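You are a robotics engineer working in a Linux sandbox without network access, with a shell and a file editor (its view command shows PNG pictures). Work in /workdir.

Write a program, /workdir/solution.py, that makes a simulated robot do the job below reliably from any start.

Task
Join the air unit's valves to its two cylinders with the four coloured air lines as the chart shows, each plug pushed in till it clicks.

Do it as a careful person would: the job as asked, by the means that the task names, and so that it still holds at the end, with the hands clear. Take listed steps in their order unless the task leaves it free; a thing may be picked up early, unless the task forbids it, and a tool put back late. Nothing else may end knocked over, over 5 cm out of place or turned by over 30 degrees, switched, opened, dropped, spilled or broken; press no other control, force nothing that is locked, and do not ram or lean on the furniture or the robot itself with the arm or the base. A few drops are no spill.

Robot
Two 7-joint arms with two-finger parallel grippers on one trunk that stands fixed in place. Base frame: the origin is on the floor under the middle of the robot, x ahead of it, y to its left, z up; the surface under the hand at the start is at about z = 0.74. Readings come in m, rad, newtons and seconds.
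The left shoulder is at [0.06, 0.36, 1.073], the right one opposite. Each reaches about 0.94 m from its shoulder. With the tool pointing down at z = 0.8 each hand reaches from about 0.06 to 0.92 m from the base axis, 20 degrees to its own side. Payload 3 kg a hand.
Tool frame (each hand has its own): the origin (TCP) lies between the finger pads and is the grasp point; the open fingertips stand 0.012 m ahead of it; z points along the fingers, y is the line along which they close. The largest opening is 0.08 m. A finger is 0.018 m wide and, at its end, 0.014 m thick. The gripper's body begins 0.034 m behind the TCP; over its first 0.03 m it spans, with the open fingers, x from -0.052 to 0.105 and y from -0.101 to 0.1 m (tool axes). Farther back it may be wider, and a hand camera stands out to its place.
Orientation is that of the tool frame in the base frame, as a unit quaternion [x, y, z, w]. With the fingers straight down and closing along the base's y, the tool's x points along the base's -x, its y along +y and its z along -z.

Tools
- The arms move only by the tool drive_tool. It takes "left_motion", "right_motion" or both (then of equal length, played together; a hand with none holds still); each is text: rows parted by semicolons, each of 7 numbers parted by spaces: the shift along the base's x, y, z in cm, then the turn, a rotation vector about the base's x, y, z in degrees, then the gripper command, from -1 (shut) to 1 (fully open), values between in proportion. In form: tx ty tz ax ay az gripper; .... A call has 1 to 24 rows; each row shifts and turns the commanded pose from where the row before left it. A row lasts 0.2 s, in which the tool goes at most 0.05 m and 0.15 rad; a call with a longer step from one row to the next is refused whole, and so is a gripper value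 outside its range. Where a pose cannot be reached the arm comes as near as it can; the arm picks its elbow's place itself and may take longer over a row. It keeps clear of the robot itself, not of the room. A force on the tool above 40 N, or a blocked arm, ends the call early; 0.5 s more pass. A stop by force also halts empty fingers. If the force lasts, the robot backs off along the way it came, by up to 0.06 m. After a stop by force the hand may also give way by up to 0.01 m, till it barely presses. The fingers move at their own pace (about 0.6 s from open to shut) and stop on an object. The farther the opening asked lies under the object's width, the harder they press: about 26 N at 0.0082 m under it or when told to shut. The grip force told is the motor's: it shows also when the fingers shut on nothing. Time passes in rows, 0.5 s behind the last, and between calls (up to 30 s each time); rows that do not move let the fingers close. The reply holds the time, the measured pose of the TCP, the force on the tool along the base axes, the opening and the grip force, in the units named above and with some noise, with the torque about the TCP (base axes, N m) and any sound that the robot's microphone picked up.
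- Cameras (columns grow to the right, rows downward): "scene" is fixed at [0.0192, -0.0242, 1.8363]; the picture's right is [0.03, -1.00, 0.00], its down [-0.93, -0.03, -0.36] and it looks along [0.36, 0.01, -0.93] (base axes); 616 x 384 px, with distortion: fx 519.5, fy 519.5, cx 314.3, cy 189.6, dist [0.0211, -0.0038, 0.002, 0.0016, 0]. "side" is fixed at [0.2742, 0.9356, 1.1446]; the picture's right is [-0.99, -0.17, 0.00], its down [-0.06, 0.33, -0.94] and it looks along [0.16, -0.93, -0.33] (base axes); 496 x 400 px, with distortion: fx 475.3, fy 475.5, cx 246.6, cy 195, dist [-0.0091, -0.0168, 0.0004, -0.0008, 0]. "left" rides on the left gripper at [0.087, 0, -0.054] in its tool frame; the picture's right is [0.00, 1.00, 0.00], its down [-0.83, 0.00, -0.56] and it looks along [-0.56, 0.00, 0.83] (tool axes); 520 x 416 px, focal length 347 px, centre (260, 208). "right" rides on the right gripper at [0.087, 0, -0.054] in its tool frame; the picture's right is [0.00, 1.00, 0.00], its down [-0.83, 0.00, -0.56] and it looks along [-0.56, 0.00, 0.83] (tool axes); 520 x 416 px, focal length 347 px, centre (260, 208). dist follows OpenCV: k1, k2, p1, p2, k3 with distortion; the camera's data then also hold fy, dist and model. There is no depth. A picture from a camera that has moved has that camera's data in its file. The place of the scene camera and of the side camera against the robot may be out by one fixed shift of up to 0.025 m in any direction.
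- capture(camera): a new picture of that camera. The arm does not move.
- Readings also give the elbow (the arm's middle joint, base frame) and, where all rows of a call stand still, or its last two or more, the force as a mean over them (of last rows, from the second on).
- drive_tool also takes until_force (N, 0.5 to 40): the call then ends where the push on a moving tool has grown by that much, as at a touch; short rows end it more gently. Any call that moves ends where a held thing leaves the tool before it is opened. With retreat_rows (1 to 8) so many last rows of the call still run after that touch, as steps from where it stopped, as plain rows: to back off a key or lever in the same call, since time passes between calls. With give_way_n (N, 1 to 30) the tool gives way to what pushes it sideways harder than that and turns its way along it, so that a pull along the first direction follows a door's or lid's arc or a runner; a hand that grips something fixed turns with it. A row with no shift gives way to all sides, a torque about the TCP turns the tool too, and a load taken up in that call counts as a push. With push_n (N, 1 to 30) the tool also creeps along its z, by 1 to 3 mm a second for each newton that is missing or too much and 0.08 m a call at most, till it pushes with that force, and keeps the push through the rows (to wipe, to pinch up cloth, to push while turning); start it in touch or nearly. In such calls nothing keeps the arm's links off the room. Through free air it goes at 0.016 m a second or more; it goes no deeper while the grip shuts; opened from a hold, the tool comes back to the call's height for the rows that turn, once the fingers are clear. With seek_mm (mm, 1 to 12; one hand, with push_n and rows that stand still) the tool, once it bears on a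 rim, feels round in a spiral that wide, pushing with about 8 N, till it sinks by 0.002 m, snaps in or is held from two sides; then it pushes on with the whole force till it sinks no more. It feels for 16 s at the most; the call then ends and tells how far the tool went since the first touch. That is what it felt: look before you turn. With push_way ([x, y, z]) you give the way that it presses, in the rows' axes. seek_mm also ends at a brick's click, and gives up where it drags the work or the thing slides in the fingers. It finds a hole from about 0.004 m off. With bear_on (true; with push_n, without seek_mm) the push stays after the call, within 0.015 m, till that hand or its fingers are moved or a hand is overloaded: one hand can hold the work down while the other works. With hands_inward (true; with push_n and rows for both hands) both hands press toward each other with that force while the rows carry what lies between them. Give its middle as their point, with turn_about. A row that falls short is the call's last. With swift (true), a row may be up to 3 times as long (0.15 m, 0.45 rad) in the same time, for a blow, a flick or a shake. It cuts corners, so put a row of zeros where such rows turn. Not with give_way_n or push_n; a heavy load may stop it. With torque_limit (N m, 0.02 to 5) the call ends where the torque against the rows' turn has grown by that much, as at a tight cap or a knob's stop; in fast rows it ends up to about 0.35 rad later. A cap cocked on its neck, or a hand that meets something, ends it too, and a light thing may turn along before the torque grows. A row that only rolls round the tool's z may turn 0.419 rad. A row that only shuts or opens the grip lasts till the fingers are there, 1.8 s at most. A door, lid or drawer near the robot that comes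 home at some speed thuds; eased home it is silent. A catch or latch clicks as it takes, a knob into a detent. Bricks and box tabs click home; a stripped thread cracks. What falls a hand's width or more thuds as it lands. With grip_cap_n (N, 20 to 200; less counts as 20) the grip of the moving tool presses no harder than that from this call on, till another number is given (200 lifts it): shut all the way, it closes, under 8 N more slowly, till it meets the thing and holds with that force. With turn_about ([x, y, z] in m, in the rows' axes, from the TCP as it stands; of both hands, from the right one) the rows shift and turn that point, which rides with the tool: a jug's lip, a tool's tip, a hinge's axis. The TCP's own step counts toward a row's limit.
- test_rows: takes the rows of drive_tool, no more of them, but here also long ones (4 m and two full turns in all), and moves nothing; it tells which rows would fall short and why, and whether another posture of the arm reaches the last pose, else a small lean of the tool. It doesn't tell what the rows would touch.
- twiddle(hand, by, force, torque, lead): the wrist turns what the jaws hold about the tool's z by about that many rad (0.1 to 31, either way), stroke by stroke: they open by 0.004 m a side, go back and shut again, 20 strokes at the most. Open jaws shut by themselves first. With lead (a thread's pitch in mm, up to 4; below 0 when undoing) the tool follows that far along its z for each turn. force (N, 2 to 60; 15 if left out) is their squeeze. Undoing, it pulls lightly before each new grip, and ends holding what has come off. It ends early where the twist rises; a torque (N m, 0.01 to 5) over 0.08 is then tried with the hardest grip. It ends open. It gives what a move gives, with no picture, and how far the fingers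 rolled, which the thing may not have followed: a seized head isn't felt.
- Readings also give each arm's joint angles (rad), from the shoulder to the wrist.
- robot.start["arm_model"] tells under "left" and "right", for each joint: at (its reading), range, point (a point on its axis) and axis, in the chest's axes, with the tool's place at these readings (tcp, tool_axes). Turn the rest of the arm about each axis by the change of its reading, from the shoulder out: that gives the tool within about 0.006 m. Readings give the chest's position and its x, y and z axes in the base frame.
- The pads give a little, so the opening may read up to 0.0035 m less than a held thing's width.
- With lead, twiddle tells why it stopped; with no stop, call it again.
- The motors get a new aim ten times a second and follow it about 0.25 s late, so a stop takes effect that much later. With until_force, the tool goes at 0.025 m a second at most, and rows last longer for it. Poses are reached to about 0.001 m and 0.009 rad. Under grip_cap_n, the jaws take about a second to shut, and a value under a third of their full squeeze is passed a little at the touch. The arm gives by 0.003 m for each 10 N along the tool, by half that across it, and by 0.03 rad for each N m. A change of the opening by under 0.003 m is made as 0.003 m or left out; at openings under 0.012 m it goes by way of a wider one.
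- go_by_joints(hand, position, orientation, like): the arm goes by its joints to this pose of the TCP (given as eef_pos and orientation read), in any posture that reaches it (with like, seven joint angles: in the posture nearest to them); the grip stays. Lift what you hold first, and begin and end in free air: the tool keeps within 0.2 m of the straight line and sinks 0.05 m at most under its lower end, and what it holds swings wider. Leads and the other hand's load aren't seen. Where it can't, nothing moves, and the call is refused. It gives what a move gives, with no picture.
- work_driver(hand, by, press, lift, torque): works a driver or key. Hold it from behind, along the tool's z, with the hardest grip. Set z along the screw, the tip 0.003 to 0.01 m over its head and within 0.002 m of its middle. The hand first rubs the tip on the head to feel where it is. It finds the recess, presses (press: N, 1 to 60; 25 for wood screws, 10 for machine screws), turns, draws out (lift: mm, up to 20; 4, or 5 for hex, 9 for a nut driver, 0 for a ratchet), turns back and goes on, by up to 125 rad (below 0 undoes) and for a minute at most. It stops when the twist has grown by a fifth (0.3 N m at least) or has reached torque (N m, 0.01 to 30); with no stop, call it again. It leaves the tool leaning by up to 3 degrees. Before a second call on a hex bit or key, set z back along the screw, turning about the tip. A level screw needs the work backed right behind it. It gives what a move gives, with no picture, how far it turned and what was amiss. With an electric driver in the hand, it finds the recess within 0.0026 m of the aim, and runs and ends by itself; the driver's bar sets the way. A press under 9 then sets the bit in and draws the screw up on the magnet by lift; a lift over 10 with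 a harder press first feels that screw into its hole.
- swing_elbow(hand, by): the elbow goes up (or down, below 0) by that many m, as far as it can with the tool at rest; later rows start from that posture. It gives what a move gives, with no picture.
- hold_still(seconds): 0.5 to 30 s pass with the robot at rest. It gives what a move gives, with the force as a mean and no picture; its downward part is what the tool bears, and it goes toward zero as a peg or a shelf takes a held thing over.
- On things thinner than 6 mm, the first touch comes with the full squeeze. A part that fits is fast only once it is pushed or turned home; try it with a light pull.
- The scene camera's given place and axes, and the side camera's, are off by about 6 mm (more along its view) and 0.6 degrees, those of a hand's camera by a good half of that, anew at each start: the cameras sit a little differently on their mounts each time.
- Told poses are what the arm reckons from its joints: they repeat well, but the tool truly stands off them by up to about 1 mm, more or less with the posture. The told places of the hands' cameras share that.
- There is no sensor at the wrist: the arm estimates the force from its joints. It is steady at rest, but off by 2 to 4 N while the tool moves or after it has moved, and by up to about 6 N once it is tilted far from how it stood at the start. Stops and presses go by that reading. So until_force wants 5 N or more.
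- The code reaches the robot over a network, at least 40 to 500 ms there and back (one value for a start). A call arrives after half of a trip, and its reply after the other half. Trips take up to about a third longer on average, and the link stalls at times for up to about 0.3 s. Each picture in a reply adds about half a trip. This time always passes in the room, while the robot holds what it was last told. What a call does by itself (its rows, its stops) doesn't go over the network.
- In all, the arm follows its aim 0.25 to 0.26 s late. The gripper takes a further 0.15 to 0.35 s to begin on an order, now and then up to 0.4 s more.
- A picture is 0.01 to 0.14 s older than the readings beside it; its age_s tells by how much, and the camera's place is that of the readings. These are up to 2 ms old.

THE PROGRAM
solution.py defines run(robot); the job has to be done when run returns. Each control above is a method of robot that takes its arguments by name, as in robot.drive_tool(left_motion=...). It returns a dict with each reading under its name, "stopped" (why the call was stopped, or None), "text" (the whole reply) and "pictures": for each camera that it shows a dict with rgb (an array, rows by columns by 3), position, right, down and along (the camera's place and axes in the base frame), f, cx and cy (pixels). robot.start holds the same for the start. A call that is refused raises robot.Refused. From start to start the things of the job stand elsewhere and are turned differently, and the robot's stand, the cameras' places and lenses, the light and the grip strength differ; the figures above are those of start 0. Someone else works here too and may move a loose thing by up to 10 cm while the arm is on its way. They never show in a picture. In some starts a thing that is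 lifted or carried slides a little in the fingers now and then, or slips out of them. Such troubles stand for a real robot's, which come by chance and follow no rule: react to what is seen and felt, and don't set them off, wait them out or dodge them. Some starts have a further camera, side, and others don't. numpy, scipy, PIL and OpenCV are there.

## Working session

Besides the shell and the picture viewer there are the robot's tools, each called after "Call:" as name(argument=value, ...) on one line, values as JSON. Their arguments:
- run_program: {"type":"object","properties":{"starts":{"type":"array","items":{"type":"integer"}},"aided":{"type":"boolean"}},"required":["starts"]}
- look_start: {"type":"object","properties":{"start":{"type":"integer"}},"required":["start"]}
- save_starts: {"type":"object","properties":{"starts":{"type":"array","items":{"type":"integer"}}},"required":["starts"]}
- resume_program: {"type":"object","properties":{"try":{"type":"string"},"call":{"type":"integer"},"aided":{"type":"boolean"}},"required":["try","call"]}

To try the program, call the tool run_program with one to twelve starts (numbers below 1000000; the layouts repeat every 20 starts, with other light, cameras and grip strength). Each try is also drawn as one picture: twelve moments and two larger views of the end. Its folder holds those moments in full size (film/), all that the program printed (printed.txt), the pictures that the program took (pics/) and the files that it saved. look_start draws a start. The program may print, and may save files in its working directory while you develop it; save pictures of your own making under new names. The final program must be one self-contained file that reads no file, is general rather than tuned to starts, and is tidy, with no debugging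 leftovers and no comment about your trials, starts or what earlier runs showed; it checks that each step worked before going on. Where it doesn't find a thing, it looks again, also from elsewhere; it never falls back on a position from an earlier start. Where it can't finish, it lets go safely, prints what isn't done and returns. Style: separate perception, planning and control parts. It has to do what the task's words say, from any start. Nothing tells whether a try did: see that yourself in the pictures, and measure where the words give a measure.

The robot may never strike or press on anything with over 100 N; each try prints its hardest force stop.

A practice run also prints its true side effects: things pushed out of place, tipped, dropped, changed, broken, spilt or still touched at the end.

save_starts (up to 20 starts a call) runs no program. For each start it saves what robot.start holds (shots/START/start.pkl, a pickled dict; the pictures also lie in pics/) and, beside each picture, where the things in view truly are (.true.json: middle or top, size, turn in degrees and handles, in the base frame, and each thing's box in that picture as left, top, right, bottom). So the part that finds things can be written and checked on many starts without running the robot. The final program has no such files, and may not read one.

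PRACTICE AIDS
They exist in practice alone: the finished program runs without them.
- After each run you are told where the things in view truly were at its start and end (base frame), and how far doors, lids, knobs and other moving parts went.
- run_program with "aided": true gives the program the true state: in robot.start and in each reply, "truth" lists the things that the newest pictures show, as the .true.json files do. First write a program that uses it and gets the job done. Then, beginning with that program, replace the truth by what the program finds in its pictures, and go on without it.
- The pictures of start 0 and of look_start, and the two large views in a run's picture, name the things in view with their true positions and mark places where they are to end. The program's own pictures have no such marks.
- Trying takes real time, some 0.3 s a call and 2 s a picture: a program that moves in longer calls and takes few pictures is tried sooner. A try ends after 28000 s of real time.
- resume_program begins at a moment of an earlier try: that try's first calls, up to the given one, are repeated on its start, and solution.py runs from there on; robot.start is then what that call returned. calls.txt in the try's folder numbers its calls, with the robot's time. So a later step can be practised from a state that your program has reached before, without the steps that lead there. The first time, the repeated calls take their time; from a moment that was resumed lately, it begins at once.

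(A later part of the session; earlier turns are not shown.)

Call:
run_program(starts=[710,711,713,714,715,716,717,718,719,725,752,745])

```text
start 710: the program ran to its end; ended at 514 s after 217 calls; force stops 0; side effects: none; picture: runs/053_start710/film.png
truly, at the start (base frame, m): blue air line middle [0.472, -0.33, 0.743]; blue tube plug middle [0.568, -0.312, 0.747], turned -93.0 degrees; blue tube plug middle [0.566, -0.356, 0.747], turned -93.0 degrees; red air line middle [0.661, 0.411, 0.743]; red tube plug middle [0.752, 0.375, 0.747], turned -125.0 degrees; red tube plug middle [0.727, 0.339, 0.747], turned -125.0 degrees; yellow air line middle [0.555, 0.361, 0.743]; yellow tube plug middle [0.653, 0.353, 0.747], turned -108.0 degrees; yellow tube plug middle [0.64, 0.311, 0.747], turned -108.0 degrees; green air line middle [0.403, -0.407, 0.743]; green tube plug middle [0.496, -0.378, 0.747], turned -86.0 degrees; green tube plug middle [0.499, -0.422, 0.747], turned -86.0 degrees; air line chart middle [0.803, -0.107, 0.875], turned -91.0 degrees
truly, at the end (base frame, m): blue air line middle [0.491, 0.081, 0.761]; blue tube plug middle [0.582, 0.118, 0.782], turned -90.0 degrees; blue tube plug middle [0.582, 0.047, 0.782], turned -90.0 degrees; red air line middle [0.498, 0.097, 0.766]; red tube plug middle [0.582, 0.186, 0.782], turned -90.0 degrees; red tube plug middle [0.581, 0.009, 0.782], turned -90.0 degrees; yellow air line middle [0.497, -0.117, 0.766]; yellow tube plug middle [0.581, -0.029, 0.782], turned -90.0 degrees; yellow tube plug middle [0.581, -0.206, 0.782], turned -90.0 degrees; green air line middle [0.49, -0.102, 0.761]; green tube plug middle [0.581, -0.067, 0.782], turned -90.0 degrees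; green tube plug middle [0.581, -0.138, 0.782], turned -90.0 degrees
All four lines are joined as the chart shows.

start 711: the program ran to its end; ended at 519 s after 218 calls; force stops 0; side effects: none; picture: runs/053_start711/film.png
truly, at the start (base frame, m): blue air line middle [0.588, -0.282, 0.743]; blue tube plug middle [0.665, -0.222, 0.747], turned -65.0 degrees; blue tube plug middle [0.683, -0.262, 0.747], turned -65.0 degrees; red air line middle [0.542, 0.417, 0.743]; red tube plug middle [0.624, 0.471, 0.747], turned -70.0 degrees; red tube plug middle [0.639, 0.429, 0.747], turned -69.0 degrees; yellow air line middle [0.463, 0.372, 0.744]; yellow tube plug middle [0.561, 0.375, 0.747], turned -101.0 degrees; yellow tube plug middle [0.551, 0.329, 0.747], turned -103.0 degrees; green air line middle [0.55, -0.382, 0.743]; green tube plug middle [0.648, -0.38, 0.747], turned -102.0 degrees; green tube plug middle [0.639, -0.423, 0.747], turned -102.0 degrees; air line chart middle [0.804, 0.013, 0.875], turned -87.0 degrees
truly, at the end (base frame, m): blue air line middle [0.441, 0.131, 0.761]; blue tube plug middle [0.532, 0.168, 0.782], turned -90.0 degrees; blue tube plug middle [0.531, 0.097, 0.782], turned -90.0 degrees; red air line middle [0.448, 0.147, 0.766]; red tube plug middle [0.532, 0.236, 0.782], turned -91.0 degrees; red tube plug middle [0.532, 0.059, 0.782], turned -90.0 degrees; yellow air line middle [0.448, -0.069, 0.765]; yellow tube plug middle [0.531, 0.021, 0.782], turned -90.0 degrees; yellow tube plug middle [0.531, -0.156, 0.782], turned -90.0 degrees; green air line middle [0.44, -0.05, 0.76]; green tube plug middle [0.531, -0.017, 0.782], turned -90.0 degrees; green tube plug middle [0.531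, -0.088, 0.782], turned -90.0 degrees
All four lines are joined as the chart shows.

start 713: the program ran to its end; ended at 519 s after 234 calls; force stops 0; side effects: none; picture: runs/053_start713/film.png
truly, at the start (base frame, m): blue air line middle [0.329, -0.346, 0.743]; blue tube plug middle [0.427, -0.344, 0.747], turned -102.0 degrees; blue tube plug middle [0.417, -0.387, 0.747], turned -102.0 degrees; red air line middle [0.384, 0.263, 0.743]; red tube plug middle [0.466, 0.317, 0.747], turned -70.0 degrees; red tube plug middle [0.481, 0.275, 0.747], turned -70.0 degrees; yellow air line middle [0.526, 0.173, 0.743]; yellow tube plug middle [0.621, 0.196, 0.747], turned -89.0 degrees; yellow tube plug middle [0.621, 0.152, 0.747], turned -89.0 degrees; green air line middle [0.526, -0.518, 0.743]; green tube plug middle [0.622, -0.5, 0.747], turned -93.0 degrees; green tube plug middle [0.619, -0.544, 0.747], turned -93.0 degrees; air line chart middle [0.756, -0.143, 0.875], turned -103.0 degrees
truly, at the end (base frame, m): blue air line middle [0.391, -0.014, 0.76]; blue tube plug middle [0.481, 0.018, 0.782], turned -90.0 degrees; blue tube plug middle [0.481, -0.053, 0.782], turned -90.0 degrees; red air line middle [0.397, -0.003, 0.767]; red tube plug middle [0.481, 0.086, 0.782], turned -90.0 degrees; red tube plug middle [0.481, -0.091, 0.782], turned -90.0 degrees; yellow air line middle [0.397, -0.217, 0.766]; yellow tube plug middle [0.481, -0.129, 0.782], turned -90.0 degrees; yellow tube plug middle [0.481, -0.306, 0.782], turned -89.0 degrees; green air line middle [0.391, -0.201, 0.761]; green tube plug middle [0.481, -0.167, 0.782], turned -90.0 degrees; green tube plug middle [0.481, -0.238, 0.782], turned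 -90.0 degrees
Setback: the right hand ended 0.036 m short (no stop was told)
All four lines are joined as the chart shows.

start 714: the program ran to its end; ended at 545 s after 220 calls; force stops 0; side effects: none; picture: runs/053_start714/film.png
truly, at the start (base frame, m): blue air line middle [0.529, -0.269, 0.743]; blue tube plug middle [0.607, -0.211, 0.747], turned -66.0 degrees; blue tube plug middle [0.625, -0.251, 0.747], turned -66.0 degrees; red air line middle [0.512, 0.399, 0.743]; red tube plug middle [0.594, 0.453, 0.747], turned -70.0 degrees; red tube plug middle [0.609, 0.412, 0.747], turned -70.0 degrees; yellow air line middle [0.29, 0.413, 0.743]; yellow tube plug middle [0.388, 0.412, 0.747], turned -103.0 degrees; yellow tube plug middle [0.377, 0.369, 0.747], turned -103.0 degrees; green air line middle [0.429, -0.222, 0.743]; green tube plug middle [0.519, -0.184, 0.747], turned -80.0 degrees; green tube plug middle [0.526, -0.227, 0.747], turned -80.0 degrees; air line chart middle [0.742, 0.121, 0.875], turned -75.0 degrees; levelling foot middle [0.858, -0.321, 0.775], turned -87.0 degrees
truly, at the end (base frame, m): blue air line middle [0.341, 0.183, 0.761]; blue tube plug middle [0.432, 0.218, 0.782], turned -90.0 degrees; blue tube plug middle [0.432, 0.147, 0.782], turned -90.0 degrees; red air line middle [0.348, 0.199, 0.765]; red tube plug middle [0.432, 0.286, 0.782], turned -90.0 degrees; red tube plug middle [0.432, 0.109, 0.782], turned -90.0 degrees; yellow air line middle [0.349, -0.017, 0.761]; yellow tube plug middle [0.431, 0.071, 0.782], turned -90.0 degrees; yellow tube plug middle [0.431, -0.106, 0.782], turned -90.0 degrees; green air line middle [0.34, -0.005, 0.761]; green tube plug middle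 [0.432, 0.033, 0.782], turned -90.0 degrees; green tube plug middle [0.431, -0.038, 0.781], turned -91.0 degrees
All four lines are joined as the chart shows.

start 715: the program ran to its end; ended at 538 s after 223 calls; force stops 0; side effects: none; picture: runs/053_start715/film.png
truly, at the start (base frame, m): blue air line middle [0.313, -0.37, 0.743]; blue tube plug middle [0.41, -0.38, 0.747], turned -109.0 degrees; blue tube plug middle [0.395, -0.422, 0.747], turned -109.0 degrees; red air line middle [0.451, 0.318, 0.743]; red tube plug middle [0.549, 0.313, 0.747], turned -106.0 degrees; red tube plug middle [0.536, 0.271, 0.747], turned -106.0 degrees; yellow air line middle [0.329, 0.209, 0.743]; yellow tube plug middle [0.425, 0.228, 0.747], turned -92.0 degrees; yellow tube plug middle [0.423, 0.184, 0.747], turned -92.0 degrees; green air line middle [0.279, -0.509, 0.743]; green tube plug middle [0.376, -0.494, 0.747], turned -95.0 degrees; green tube plug middle [0.372, -0.538, 0.747], turned -95.0 degrees; air line chart middle [0.765, -0.11, 0.875], turned -77.0 degrees
truly, at the end (base frame, m): blue air line middle [0.34, -0.02, 0.761]; blue tube plug middle [0.431, 0.018, 0.782], turned -90.0 degrees; blue tube plug middle [0.431, -0.053, 0.782], turned -90.0 degrees; red air line middle [0.347, -0.003, 0.766]; red tube plug middle [0.431, 0.086, 0.782], turned -90.0 degrees; red tube plug middle [0.431, -0.091, 0.782], turned -90.0 degrees; yellow air line middle [0.347, -0.217, 0.766]; yellow tube plug middle [0.431, -0.129, 0.782], turned -90.0 degrees; yellow tube plug middle [0.431, -0.306, 0.782], turned -90.0 degrees; green air line middle [0.34, -0.202, 0.761]; green tube plug middle [0.431, -0.167, 0.782], turned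 -90.0 degrees; green tube plug middle [0.431, -0.238, 0.782], turned -90.0 degrees
All four lines are joined as the chart shows.

start 716: the program ran to its end; ended at 575 s after 257 calls; force stops 0; side effects: none; picture: runs/053_start716/film.png
truly, at the start (base frame, m): blue air line middle [0.559, -0.272, 0.743]; blue tube plug middle [0.634, -0.209, 0.747], turned -63.0 degrees; blue tube plug middle [0.654, -0.248, 0.747], turned -63.0 degrees; red air line middle [0.514, 0.524, 0.743]; red tube plug middle [0.612, 0.523, 0.747], turned -103.0 degrees; red tube plug middle [0.602, 0.48, 0.747], turned -103.0 degrees; yellow air line middle [0.357, 0.418, 0.743]; yellow tube plug middle [0.455, 0.406, 0.747], turned -110.0 degrees; yellow tube plug middle [0.439, 0.364, 0.747], turned -110.0 degrees; green air line middle [0.353, -0.345, 0.743]; green tube plug middle [0.448, -0.321, 0.747], turned -89.0 degrees; green tube plug middle [0.449, -0.365, 0.747], turned -89.0 degrees; air line chart middle [0.773, 0.134, 0.875], turned -82.0 degrees
truly, at the end (base frame, m): blue air line middle [0.39, 0.182, 0.761]; blue tube plug middle [0.482, 0.218, 0.782], turned -90.0 degrees; blue tube plug middle [0.481, 0.147, 0.782], turned -90.0 degrees; red air line middle [0.398, 0.198, 0.766]; red tube plug middle [0.482, 0.286, 0.782], turned -90.0 degrees; red tube plug middle [0.481, 0.109, 0.782], turned -90.0 degrees; yellow air line middle [0.398, -0.015, 0.765]; yellow tube plug middle [0.481, 0.071, 0.782], turned -90.0 degrees; yellow tube plug middle [0.481, -0.106, 0.782], turned -90.0 degrees; green air line middle [0.391, -0.004, 0.761]; green tube plug middle [0.482, 0.033, 0.782], turned -90.0 degrees; green tube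 plug middle [0.481, -0.038, 0.782], turned -90.0 degrees
Setback: the yellow plug has slid between the fingers
Setback: the left hand ended 0.035 m short (no stop was told)
All four lines are joined as the chart shows.

start 717: the program ran to its end; ended at 469 s after 216 calls; force stops 0; side effects: none; picture: runs/053_start717/film.png
truly, at the start (base frame, m): blue air line middle [0.602, -0.332, 0.743]; blue tube plug middle [0.702, -0.334, 0.747], turned -129.0 degrees; blue tube plug middle [0.675, -0.368, 0.747], turned -129.0 degrees; red air line middle [0.389, 0.321, 0.743]; red tube plug middle [0.462, 0.387, 0.747], turned -61.0 degrees; red tube plug middle [0.483, 0.348, 0.747], turned -61.0 degrees; yellow air line middle [0.521, 0.298, 0.743]; yellow tube plug middle [0.619, 0.306, 0.747], turned -98.0 degrees; yellow tube plug middle [0.613, 0.263, 0.747], turned -98.0 degrees; green air line middle [0.419, -0.506, 0.743]; green tube plug middle [0.504, -0.458, 0.747], turned -74.0 degrees; green tube plug middle [0.516, -0.5, 0.747], turned -74.0 degrees; air line chart middle [0.753, -0.015, 0.875], turned -92.0 degrees
truly, at the end (base frame, m): blue air line middle [0.45, 0.002, 0.761]; blue tube plug middle [0.531, 0.068, 0.782], turned -90.0 degrees; blue tube plug middle [0.531, -0.003, 0.782], turned -90.0 degrees; red air line middle [0.448, 0.048, 0.766]; red tube plug middle [0.531, 0.136, 0.782], turned -91.0 degrees; red tube plug middle [0.531, -0.041, 0.782], turned -90.0 degrees; yellow air line middle [0.447, -0.168, 0.766]; yellow tube plug middle [0.531, -0.079, 0.782], turned -90.0 degrees; yellow tube plug middle [0.531, -0.256, 0.782], turned -90.0 degrees; green air line middle [0.44, -0.15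, 0.76]; green tube plug middle [0.531, -0.117, 0.782], turned -90.0 degrees; green tube plug middle [0.531, -0.188, 0.782], turned -90.0 degrees
All four lines are joined as the chart shows.

start 718: the program ran to its end; ended at 951 s after 434 calls; force stops 2, the hardest at 40 N; side effects: none; picture: runs/053_start718/film.png
truly, at the start (base frame, m): blue air line middle [0.493, -0.343, 0.743]; blue tube plug middle [0.592, -0.333, 0.747], turned -103.0 degrees; blue tube plug middle [0.583, -0.375, 0.747], turned -103.0 degrees; red air line middle [0.536, 0.229, 0.745]; red tube plug middle [0.612, 0.227, 0.747], turned -77.0 degrees; red tube plug middle [0.622, 0.184, 0.747], turned -77.0 degrees; yellow air line middle [0.459, 0.326, 0.743]; yellow tube plug middle [0.554, 0.302, 0.747], turned -117.0 degrees; yellow tube plug middle [0.534, 0.263, 0.747], turned -117.0 degrees; green air line middle [0.431, -0.409, 0.743]; green tube plug middle [0.528, -0.419, 0.747], turned -109.0 degrees; green tube plug middle [0.514, -0.461, 0.747], turned -109.0 degrees; air line chart middle [0.745, -0.098, 0.875], turned -82.0 degrees
truly, at the end (base frame, m): blue air line middle [0.341, 0.022, 0.761]; blue tube plug middle [0.431, 0.068, 0.782], turned -90.0 degrees; blue tube plug middle [0.431, -0.003, 0.782], turned -90.0 degrees; red air line middle [0.351, 0.059, 0.764]; red tube plug middle [0.431, 0.136, 0.782], turned -90.0 degrees; red tube plug middle [0.431, -0.041, 0.782], turned -90.0 degrees; yellow air line middle [0.347, -0.167, 0.765]; yellow tube plug middle [0.431, -0.079, 0.782], turned -90.0 degrees; yellow tube plug middle [0.431, -0.256, 0.781], turned -90.0 degrees; green air line middle [0.34, -0.152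, 0.76]; green tube plug middle [0.431, -0.117, 0.782], turned -90.0 degrees; green tube plug middle [0.431, -0.188, 0.782], turned -90.0 degrees
Setback: the left hand ended 0.157 m short (stopped in row 8 (left hand): the held thing left the tool; the commanded pose is now the measured one)
All four lines are joined as the chart shows.

start 719: the program ran to its end; ended at 592 s after 221 calls; force stops 0; side effects: none; picture: runs/053_start719/film.png
truly, at the start (base frame, m): blue air line middle [0.45, -0.386, 0.743]; blue tube plug middle [0.547, -0.398, 0.747], turned -113.0 degrees; blue tube plug middle [0.53, -0.438, 0.747], turned -113.0 degrees; red air line middle [0.509, 0.392, 0.743]; red tube plug middle [0.598, 0.351, 0.747], turned -128.0 degrees; red tube plug middle [0.571, 0.316, 0.747], turned -128.0 degrees; yellow air line middle [0.573, 0.173, 0.743]; yellow tube plug middle [0.67, 0.187, 0.747], turned -95.0 degrees; yellow tube plug middle [0.667, 0.143, 0.747], turned -95.0 degrees; green air line middle [0.357, -0.551, 0.743]; green tube plug middle [0.442, -0.503, 0.747], turned -73.0 degrees; green tube plug middle [0.454, -0.545, 0.747], turned -73.0 degrees; air line chart middle [0.694, -0.229, 0.875], turned -92.0 degrees
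truly, at the end (base frame, m): blue air line middle [0.391, -0.023, 0.761]; blue tube plug middle [0.481, 0.018, 0.782], turned -90.0 degrees; blue tube plug middle [0.481, -0.053, 0.782], turned -90.0 degrees; red air line middle [0.397, -0.003, 0.766]; red tube plug middle [0.482, 0.086, 0.782], turned -90.0 degrees; red tube plug middle [0.481, -0.091, 0.782], turned -90.0 degrees; yellow air line middle [0.397, -0.218, 0.766]; yellow tube plug middle [0.481, -0.129, 0.782], turned -90.0 degrees; yellow tube plug middle [0.481, -0.306, 0.782], turned -90.0 degrees; green air line middle [0.39, -0.201, 0.761]; green tube plug middle [0.481, -0.167, 0.782], turned -90.0 degrees; green tube plug middle [0.481, -0.238, 0.782], turned -90.0 degrees
All four lines are joined as the chart shows.

start 725: the program ran to its end; ended at 575 s after 243 calls; force stops 0; side effects: none; picture: runs/053_start725/film.png
truly, at the start (base frame, m): blue air line middle [0.509, -0.15, 0.746]; blue tube plug middle [0.605, -0.125, 0.747], turned -93.0 degrees; blue tube plug middle [0.603, -0.169, 0.747], turned -93.0 degrees; red air line middle [0.415, 0.501, 0.743]; red tube plug middle [0.496, 0.555, 0.747], turned -69.0 degrees; red tube plug middle [0.512, 0.514, 0.747], turned -69.0 degrees; yellow air line middle [0.312, 0.431, 0.743]; yellow tube plug middle [0.409, 0.442, 0.747], turned -96.0 degrees; yellow tube plug middle [0.404, 0.398, 0.747], turned -96.0 degrees; green air line middle [0.501, -0.325, 0.743]; green tube plug middle [0.579, -0.266, 0.747], turned -66.0 degrees; green tube plug middle [0.597, -0.307, 0.747], turned -66.0 degrees; air line chart middle [0.742, 0.121, 0.875], turned -93.0 degrees
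truly, at the end (base frame, m): blue air line middle [0.34, 0.174, 0.764]; blue tube plug middle [0.432, 0.218, 0.782], turned -90.0 degrees; blue tube plug middle [0.432, 0.147, 0.782], turned -90.0 degrees; red air line middle [0.349, 0.197, 0.761]; red tube plug middle [0.432, 0.286, 0.782], turned -90.0 degrees; red tube plug middle [0.432, 0.109, 0.782], turned -90.0 degrees; yellow air line middle [0.348, -0.018, 0.765]; yellow tube plug middle [0.432, 0.071, 0.782], turned -90.0 degrees; yellow tube plug middle [0.431, -0.106, 0.782], turned -90.0 degrees; green air line middle [0.34, 0.001, 0.761]; green tube plug middle [0.431, 0.033, 0.782], turned -90.0 degrees; green tube plug middle [0.431, -0.038, 0.782], turned -90.0 degrees
All four lines are joined as the chart shows.

start 752: the program ran to its end; ended at 632 s after 280 calls; force stops 0; side effects: none; picture: runs/053_start752/film.png
truly, at the start (base frame, m): blue air line middle [0.301, -0.396, 0.743]; blue tube plug middle [0.391, -0.36, 0.747], turned -81.0 degrees; blue tube plug middle [0.398, -0.403, 0.747], turned -81.0 degrees; red air line middle [0.397, 0.307, 0.743]; red tube plug middle [0.473, 0.369, 0.747], turned -64.0 degrees; red tube plug middle [0.492, 0.33, 0.747], turned -64.0 degrees; yellow air line middle [0.507, 0.186, 0.747]; yellow tube plug middle [0.589, 0.231, 0.747], turned -67.0 degrees; yellow tube plug middle [0.607, 0.19, 0.747], turned -67.0 degrees; green air line middle [0.501, -0.528, 0.743]; green tube plug middle [0.564, -0.454, 0.747], turned -54.0 degrees; green tube plug middle [0.59, -0.489, 0.747], turned -54.0 degrees; air line chart middle [0.728, -0.097, 0.875], turned -84.0 degrees
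truly, at the end (base frame, m): blue air line middle [0.34, 0.031, 0.761]; blue tube plug middle [0.432, 0.068, 0.782], turned -90.0 degrees; blue tube plug middle [0.431, -0.003, 0.782], turned -90.0 degrees; red air line middle [0.347, 0.047, 0.766]; red tube plug middle [0.432, 0.136, 0.782], turned -90.0 degrees; red tube plug middle [0.431, -0.041, 0.782], turned -90.0 degrees; yellow air line middle [0.349, -0.164, 0.762]; yellow tube plug middle [0.431, -0.079, 0.782], turned -89.0 degrees; yellow tube plug middle [0.431, -0.256, 0.782], turned -90.0 degrees; green air line middle [0.34, -0.154, 0.762]; green tube plug middle [0.431, -0.117, 0.782], turned -90.0 degrees; green tube plug middle [0.431, -0.188, 0.782], turned -90.0 degrees
Setback: the right hand ended 0.101 m short (stopped in row 10 (right hand): the held thing left the tool; the commanded pose is now the measured one)
Setback: from close by, the green plug is not where it can be taken
Setback: from close by, the green plug is not where it can be taken
All four lines are joined as the chart shows.

start 745: the program ran to its end; ended at 652 s after 297 calls; force stops 0; side effects: none; picture: runs/053_start745/film.png
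truly, at the start (base frame, m): blue air line middle [0.509, -0.15, 0.746]; blue tube plug middle [0.605, -0.125, 0.747], turned -93.0 degrees; blue tube plug middle [0.603, -0.169, 0.747], turned -93.0 degrees; red air line middle [0.415, 0.501, 0.743]; red tube plug middle [0.496, 0.555, 0.747], turned -69.0 degrees; red tube plug middle [0.512, 0.514, 0.747], turned -69.0 degrees; yellow air line middle [0.312, 0.431, 0.743]; yellow tube plug middle [0.409, 0.442, 0.747], turned -96.0 degrees; yellow tube plug middle [0.404, 0.398, 0.747], turned -96.0 degrees; green air line middle [0.501, -0.325, 0.743]; green tube plug middle [0.579, -0.266, 0.747], turned -66.0 degrees; green tube plug middle [0.597, -0.307, 0.747], turned -66.0 degrees; air line chart middle [0.742, 0.121, 0.875], turned -93.0 degrees
truly, at the end (base frame, m): blue air line middle [0.342, 0.167, 0.763]; blue tube plug middle [0.431, 0.218, 0.781], turned -91.0 degrees; blue tube plug middle [0.432, 0.147, 0.782], turned -91.0 degrees; red air line middle [0.395, 0.191, 0.77]; red tube plug middle [0.432, 0.286, 0.782], turned 90.0 degrees; red tube plug middle [0.43, 0.109, 0.782], turned -90.0 degrees; yellow air line middle [0.347, -0.018, 0.766]; yellow tube plug middle [0.432, 0.071, 0.782], turned -90.0 degrees; yellow tube plug middle [0.431, -0.106, 0.782], turned -90.0 degrees; green air line middle [0.34, -0.001, 0.761]; green tube plug middle [0.431, 0.033, 0.782], turned -90.0 degrees; green tube plug middle [0.431, -0.038, 0.782], turned -90.0 degrees
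Setback: the right hand ended 0.092 m short (no stop was told)
Setback: the right hand ended 0.071 m short (no stop was told)
All four lines are joined as the chart shows.
```

```bash
cd /workdir && md5sum solution.py v/final_d.py && ls runs/053_start718 runs/053_start718/film && ls runs/053_start718/pics | wc -l && cat runs/053_start718/printed.txt && cat dev.py src/9_dbg.py mkres.py
```

```text
507ec0f6e8994ef9131a66c6b30f21db  solution.py
507ec0f6e8994ef9131a66c6b30f21db  v/final_d.py
runs/053_start718:
calls.txt
film
film.png
pics
printed.txt
solution.py

runs/053_start718/film:
00_0s.png
01_43s.png
02_68s.png
03_110s.png
04_165s.png
05_235s.png
06_299s.png
07_417s.png
08_578s.png
09_754s.png
10_838s.png
11_951s.png
188
Setback: the left hand ended 0.157 m short (stopped in row 8 (left hand): the held thing left the tool; the commanded pose is now the measured one)
All four lines are joined as the chart shows.
import glob,pickle,numpy as np
src=''.join(open(f).read() for f in sorted(glob.glob('/workdir/src/[0-3]_*.py')))
exec(compile(src,'src','exec'))
def tool_of(l,h): return Pose(np.array(l[h+'_eef_pos']),Rotation.from_quat(l[h+'_orientation']).as_matrix())
def mkview(p,l,h,e=np.zeros(4)): return View(p,tool_of(l,h),l[h+'_opening'],e)
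def survey(s):
    L=pickle.load(open(f'/workdir/runs/007_start{s}/log.pkl','rb'))
    E={}
    for h in HANDS: E[h]=find_mount_error([mkview(r['pictures'][h],l,h) for n,hh,r,l in L if n in('start','B') and hh in (h,None)])
    return E,{(n,h):(mkview(r['pictures'][h],l,h,E[h]),r['truth']) for n,h,r,l in L[1:]}
import json,re,os
from PIL import Image
class Run:
    def __init__(s,d):
        s.d=d if os.path.isdir(d) else sorted(glob.glob('/workdir/runs/'+d+'*'))[0]
        s.L=pickle.load(open(s.d+'/log.pkl','rb')); s.calls=[None]+s.L['calls']; s.log=open(s.d+'/log.txt').read().splitlines()
        s.unit=Unit(upright_pose(*s.L['unit'])); c=s.L['chart']; s.chart=c and Chart(upright_pose(c[0],c[1]),c[2])
    def reading(s,n):
        while s.calls[n][0]=='capture' or 'left_eef_pos' not in s.calls[n][2]: n-=1
        return s.calls[n][2]
    def hand(s,n): return s.calls[n][1]['camera']
    def picture(s,n):
        F=sorted((f for f in glob.glob(s.d+'/pics/*.png') if not os.path.basename(f).startswith('000')),key=lambda f:int(os.path.basename(f).split('_')[0]))
        f=F[sum(c[0]=='capture' for c in s.calls[1:n])]; assert s.hand(n) in os.path.basename(f)
        j=json.load(open(f[:-3]+'json')); j['rgb']=np.array(Image.open(f).convert('RGB')); j['file']=f; return j
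    def view(s,n): h=s.hand(n); return mkview(s.picture(n),s.reading(n),h,s.L['mount'][h])
    def marks(s,tag): return [(int(m.group(1)),m.group(2)) for l in s.log for m in [re.match(r'\[(\d+)\] '+tag+r'(.*)',l)] if m]
    def true_plugs(s,n):
        out=[]
        for t in s.calls[n][2].get('truth',[]):
            if 'tube plug' in t['name']:
                h=np.radians(t['yaw']+90); p=np.radians(t['tilt']-90); out.append(Plug(t['name'].split()[0],np.array(t['centre'])-0.0065*direction(h,p),h,p))
        return out
def outline(im,view,plug,col,z=1):
    f=plug_frame(plug)
    for part in (PLUG_SLEEVE,PLUG_BODY,PLUG_NUT):
        cv2.polylines(im,[cv2.convexHull(np.rint(view.project(f.to_base(plug_part_points(part)))*z).astype(np.int32))],True,col,1)


import pickle as _pk
_LOG, _CALLS, _R = [], [], []
def log(*a):
    _LOG.append(f"[{len(_CALLS)}] " + ' '.join(map(str, a)))
class _Spy:
    def __init__(s, r): s.r = r; s.start = r.start; s.Refused = r.Refused
    def __getattr__(s, n):
        def f(**k):
            o = getattr(s.r, n)(**k)
            _CALLS.append((n, k, {a: b for a, b in o.items() if a != 'pictures'}))
            for l in o['text'].splitlines():
                if l.startswith('heard'): log('   ', l)
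            if o['stopped'] and 'as much as was asked' not in o['stopped'] and 'bears again' not in o['stopped']: log('    STOP', o['stopped'])
            return o
        return f
_run = run
_Job = Job.__init__
def _init(self, robot): _Job(self, robot); _R.append(self)
Job.__init__ = _init
_print = print
def print(*a): log('PRINT', *a); _print(*a)
def run(robot):
    try: _run(_Spy(robot))
    finally:
        j = _R[-1]
        open('log.txt', 'w').write('\n'.join(_LOG) + '\n')
        _pk.dump(dict(calls=_CALLS, mount=j.arms.mount_error, unit=j.unit and (j.unit.frame.position, j.unit.heading), chart=j.chart and (j.chart.frame.position, j.chart.frame.heading, j.chart.lines)), open('log.pkl', 'wb'))
"""mkres.py RUNDIR 'ports' [rounds] : debug build that resumes with the state of an earlier run"""
import pickle,sys,glob
L=pickle.load(open(sys.argv[1]+'/log.pkl','rb'))
src=''.join(open(f).read() for f in sorted(glob.glob('/workdir/src/[0-49]_*.py')))
src+=f'''
def _init2(job, robot):
    _init(job, robot)
    job.arms.mount_error = {{h: np.array(v) for h, v in { {h:list(map(float,v)) for h,v in L['mount'].items()} !r}.items()}}
    job.unit = Unit(upright_pose({list(map(float,L['unit'][0]))}, {float(L['unit'][1])}))
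    job.chart = Chart(upright_pose({list(map(float,L['chart'][0]))}, {float(L['chart'][1])}), { {c:tuple(map(int,v)) for c,v in L['chart'][2].items()} !r})
    job.filled_ports = set([{sys.argv[2]}])
    job.find_unit = job.measure_unit = job.read_chart = lambda: None
Job.__init__ = _init2
Job.MOST_ROUNDS = {sys.argv[3] if len(sys.argv)>3 else 40}
'''
open('/workdir/solution.py','w').write(src)
```

View /workdir/runs/053_start745/film.png

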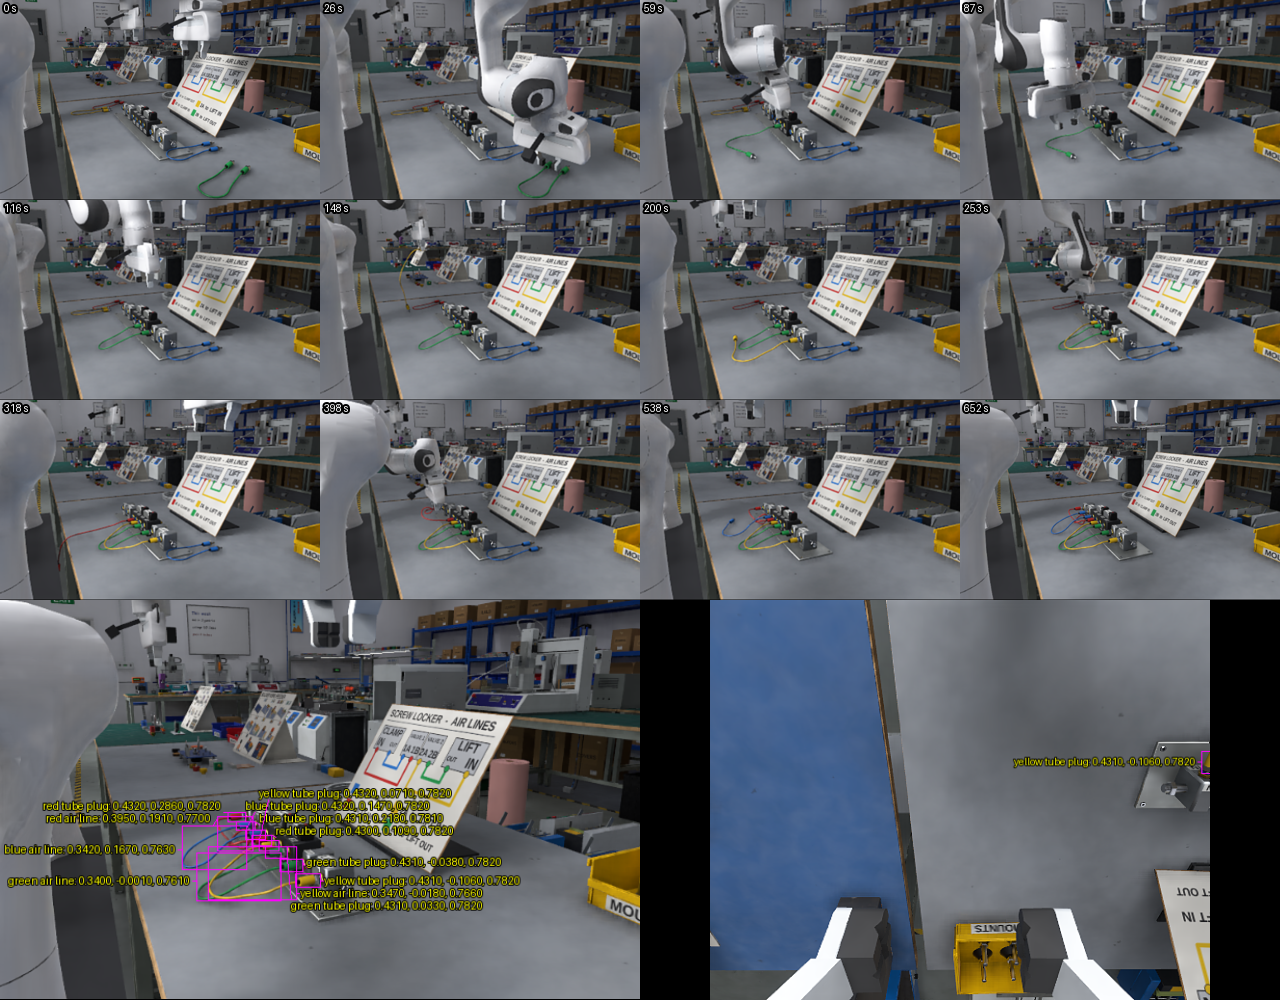

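View /workdir/runs/053_start718/film.png

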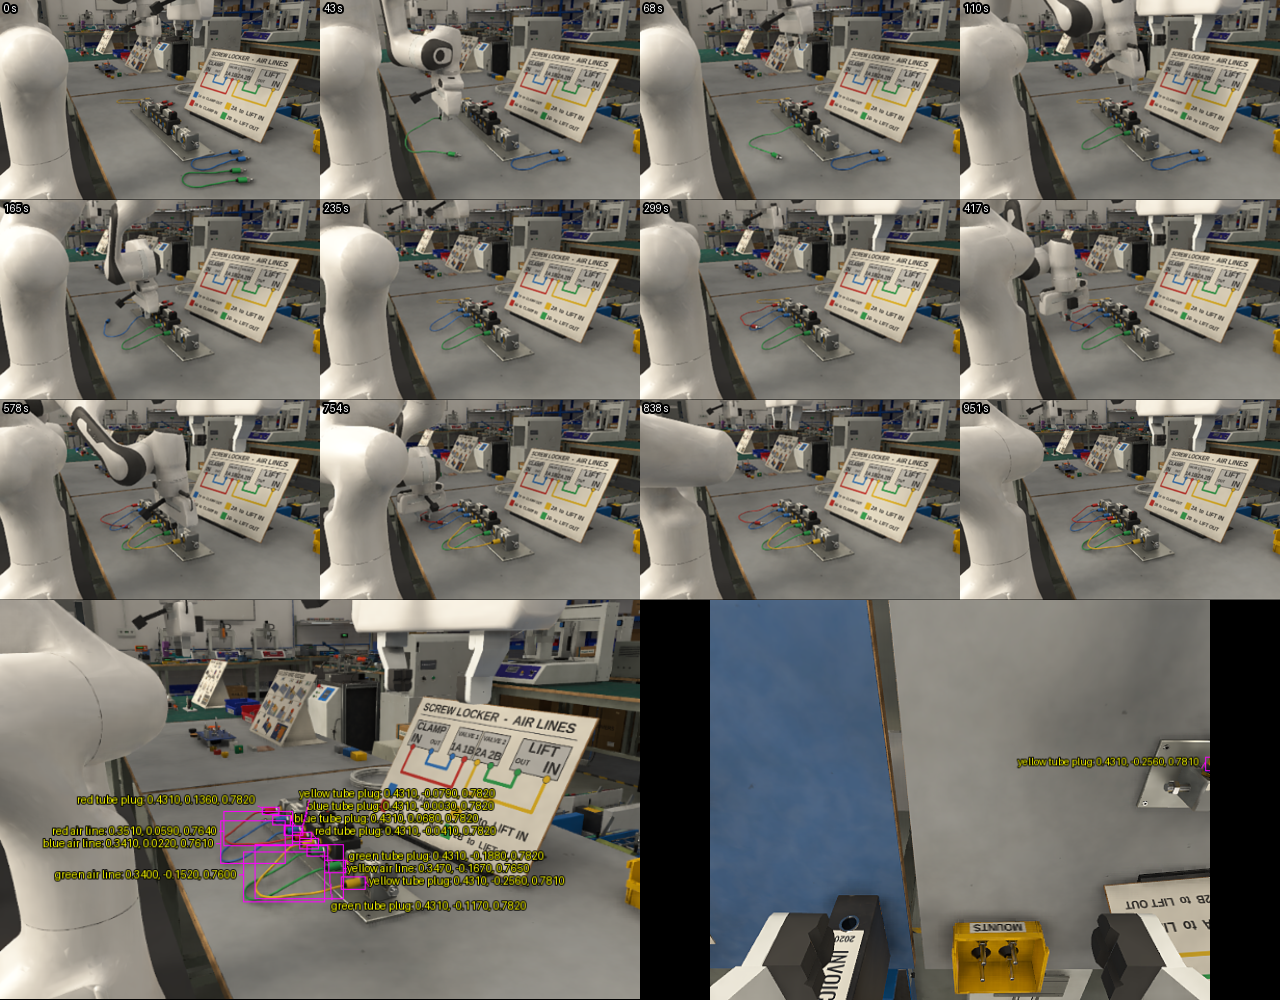

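```bash
cd /workdir && awk '{printf "%s:%s%s ", $1,$2,substr($4,1,1)} NF>4{print $0}' runs/053_start718/calls.txt | fold -w 220; echo; ls runs/053_start745/pics | grep png | tail -4; python3 - <<'E'
import glob
from PIL import Image
F=sorted(glob.glob('runs/053_start745/pics/*.png'),key=lambda f:int(f.split('/')[-1].split('_')[0]))[-2:]
im=Image.new('RGB',(1560,624))
for i,f in enumerate(F): im.paste(Image.open(f).resize((780,624),Image.LANCZOS),(780*i,0))
im.save('v/a.png')
E
```

```text
1:0.1c 2:0.1c 3:2.1d 4:2.2c 5:2.9c 6:6.1d 7:6.2c 8:6.2c 9:9.5d 10:12.0d 11:12.1c 12:14.5d 13:14.6c 14:14.7c 15:18.7d 16:18.8c 17:20.8d 18:22.3d 19:23.7d 20:25.2d 21:28.8d 22:33.5d 23:35.1d 24:38.5d 25:43.2d 26:45.0d 27:4
5.1c 28:46.9d 29:49.1d 30:51.2d 31:53.2d 32:55.7d 33:57.5d 34:62.8d 35:68.2d 36:70.7d 37:72.9d 38:72.9c 39:75.7d 40:75.8c 41:75.9c 42:79.0d 43:82.3d 44:82.4c 45:84.2d 46:85.7d 47:87.1d 48:88.6d 49:92.2d 50:92.2c 51:94.0d
 52:96.2d 53:98.4d 54:100.6d 55:103.1d 56:105.1d 57:110.4d 58:115.8d 59:117.9d 60:120.3d 61:120.3c 62:123.8d 63:126.0d 64:126.0c 65:126.1c 66:129.9d 67:130.0c 68:132.0d 69:133.6d 70:134.9d 71:136.5d 72:140.2d 73:145.2d 7
4:146.8d 75:151.9d 76:156.7d 77:158.4d 78:158.5c 79:160.3d 80:162.8d 81:165.0d 82:166.9d 83:169.5d 84:171.2d 85:176.6d 86:181.9d 87:184.3d 88:186.4d 89:186.5c 90:189.6d 91:191.9d 92:192.0c 93:192.1c 94:195.3d 95:199.4d 9
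6:199.5c 97:201.2d 98:202.8d 99:203.9d 100:205.5d 101:209.1d 102:209.1c 103:210.9d 104:213.4d 105:215.6d 106:217.8d 107:220.3d 108:222.2d 109:227.6d 110:233.0d 111:235.3d 112:237.5d 113:237.5c 114:241.0d 115:243.4d 116:2
43.4c 117:243.5c 118:247.2d 119:247.3c 120:249.4d 121:251.0d 122:252.1d 123:253.7d 124:257.4d 125:262.2d 126:263.9d 127:268.3d 128:273.7d 129:275.5d 130:275.6c 131:277.4d 132:279.6d 133:281.8d 134:283.7d 135:286.2d 136:2
88.4d 137:293.8d 138:299.1d 139:301.3d 140:303.6d 141:303.7c 142:306.1d 143:306.2c 144:306.3c 145:309.9d 146:313.6d 147:313.7c 148:315.1d 149:315.1c 150:316.1d 151:317.5d 152:319.1d 153:320.2d 154:321.6d 155:326.9d 156:3
28.1d 157:329.6d 158:333.0d 159:334.7d 160:340.1d 161:345.4d 162:347.8d 163:352.2d 164:354.6d 165:354.6c 166:354.7c 167:360.4d 168:360.5c 169:361.9d 170:361.9c 171:363.1d 172:364.4d 173:366.0d 174:367.1d 175:368.5d 176:3
73.9d 177:374.6d 178:376.2d 179:379.5d 180:381.1d 181:386.4d 182:391.8d 183:394.1d 184:397.5d 185:397.6c 186:397.7c 187:403.2d 188:403.3c 189:404.7d 190:404.7c 191:405.7d 192:407.1d 193:408.6d 194:410.0d 195:411.6d 196:4
16.9d 197:419.1d 198:420.6d 199:424.0d 200:425.9d 201:431.3d 202:436.6d 203:439.0d 204:441.8d 205:441.8c 206:441.9c 207:447.4d 208:447.5c 209:449.4d 210:450.9d 211:452.3d 212:453.8d 213:455.8d 214:457.4d 215:458.1d 216:4
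60.1d 217:465.5d 218:470.4d 219:471.4d 220:473.3d 221:476.3d 222:476.4c 223:476.5c 224:479.0d 225:479.0c 226:479.1c 227:484.5d 228:484.6c 229:486.5d 230:488.0d 231:489.2d 232:490.8d 233:494.3d 234:499.1d 235:500.6d 236:5
06.0d 237:507.1d 238:512.5d 239:514.3d 240:514.3c 241:516.1d 242:518.4d 243:520.5d 244:522.3d 245:524.6d 246:526.4d 247:531.8d 248:537.2d 249:539.5d 250:541.7d 251:541.8c 252:544.9d 253:547.2d 254:547.3c 255:547.4c 256:5
51.9d 257:556.5d 258:556.5c 259:558.3d 260:559.9d 261:561.0d 262:562.6d 263:566.7d 264:566.8c 265:568.6d 266:570.6d 267:572.8d 268:575.0d 269:577.5d 270:579.3d 271:584.6d 272:590.0d 273:592.1d 274:594.5d 275:594.6c 276:5
98.3d 277:600.6d 278:600.7c 279:600.8c 280:605.0d 281:609.1d 282:609.2c 283:610.6d 284:610.7c 285:611.7d 286:613.0d 287:614.6d 288:615.8d 289:616.8d 290:622.2d 291:622.9d 292:624.5d 293:628.0d 294:629.7d 295:635.1d 296:6
40.4d 297:642.8d 298:646.5d 299:648.9d 300:649.0c 301:649.1c 302:654.0d 303:654.1c 304:655.5d 305:655.6c 306:657.0d 307:658.4d 308:659.9d 309:661.7d 310:663.2d 311:668.6d 312:670.7d 313:672.3d 314:675.7d 315:677.6d 316:6
83.0d 317:688.3d 318:690.7d 319:693.4d 320:693.5c 321:693.6c 322:695.4s 323:701.0d 324:701.0c 325:702.4d 326:702.5c 327:703.5d 328:704.9d 329:706.4d 330:707.8d 331:709.4d 332:714.7d 333:715.9d 334:717.4d 335:720.8d 336:7
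22.5d 337:727.9d 338:733.2d 339:735.4d 340:739.0d 341:739.1c 342:739.1c 343:743.1d 344:748.3d 345:748.3c 346:749.7d 347:749.8c 348:750.8d 349:752.1d 350:753.7d 351:755.4d 352:757.0d 353:762.3d 354:764.3d 355:765.8d 356:7
69.2d 357:771.1d 358:776.5d 359:781.9d 360:784.2d 361:788.6d 362:790.9d 363:791.0c 364:791.1c 365:795.3d 366:799.8d 367:799.9c 368:801.3d 369:801.4c 370:802.4d 371:803.7d 372:805.3d 373:806.6d 374:808.2d 375:813.5d 376:8
14.3d 377:815.9d 378:819.2d 379:821.0d 380:826.3d 381:831.7d 382:834.0d 383:837.6d 384:840.0d 385:840.1c 386:840.2c 387:841.8s 388:845.8d 389:850.4d 390:850.4c 391:851.8d 392:851.9c 393:852.9d 394:854.2d 395:855.8d 396:8
57.1d 397:858.7d 398:864.1d 399:866.0d 400:867.4d 401:870.7d 402:872.5d 403:877.9d 404:883.2d 405:885.6d 406:890.1d 407:892.5d 408:892.6c 409:892.7c 410:897.8d 411:897.8c 412:899.6d 413:901.1d 414:902.5d 415:904.0d 416:9
11.7d 417:911.8c 418:913.6d 419:915.8d 420:918.0d 421:919.9d 422:922.5d 423:924.6d 424:930.0d 425:935.3d 426:937.5d 427:939.9d 428:939.9c 429:941.8d 430:944.9d 431:945.0c 432:945.1c 433:948.0d 434:950.9d 
326_left.png
338_left.png
340_left.png
341_right.png
```

View /workdir/v/a.png

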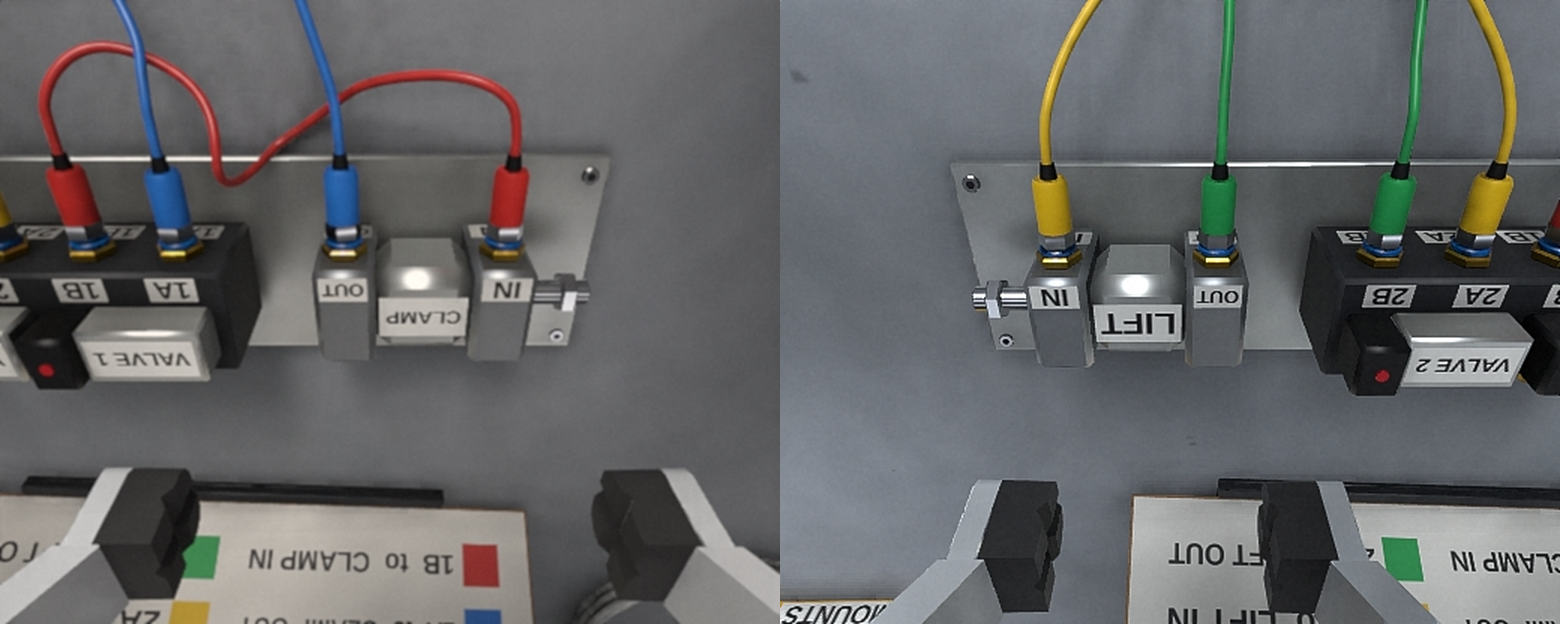

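```bash
cd /workdir && python3 - <<'E'
import glob,re
from PIL import Image,ImageDraw
d='runs/053_start718'
calls=[l.split() for l in open(d+'/calls.txt')]
caps=[int(c[0]) for c in calls if c[3]=='capture']
F=sorted((f for f in glob.glob(d+'/pics/*.png') if not f.split('/')[-1].startswith('000')),key=lambda f:int(f.split('/')[-1].split('_')[0]))
P=dict(zip(caps,F))
sel=[143,149,170,190,208,284,305,326,347,369,392,411]
im=Image.new('RGB',(520*4,416*3))
for i,n in enumerate(sel):
    p=Image.open(P[n]).convert('RGB'); ImageDraw.Draw(p).text((4,4),str(n),fill=(255,255,0)); im.paste(p,(520*(i%4),416*(i//4)))
im.save('v/a.png')
E
```

```text
(no output)
```

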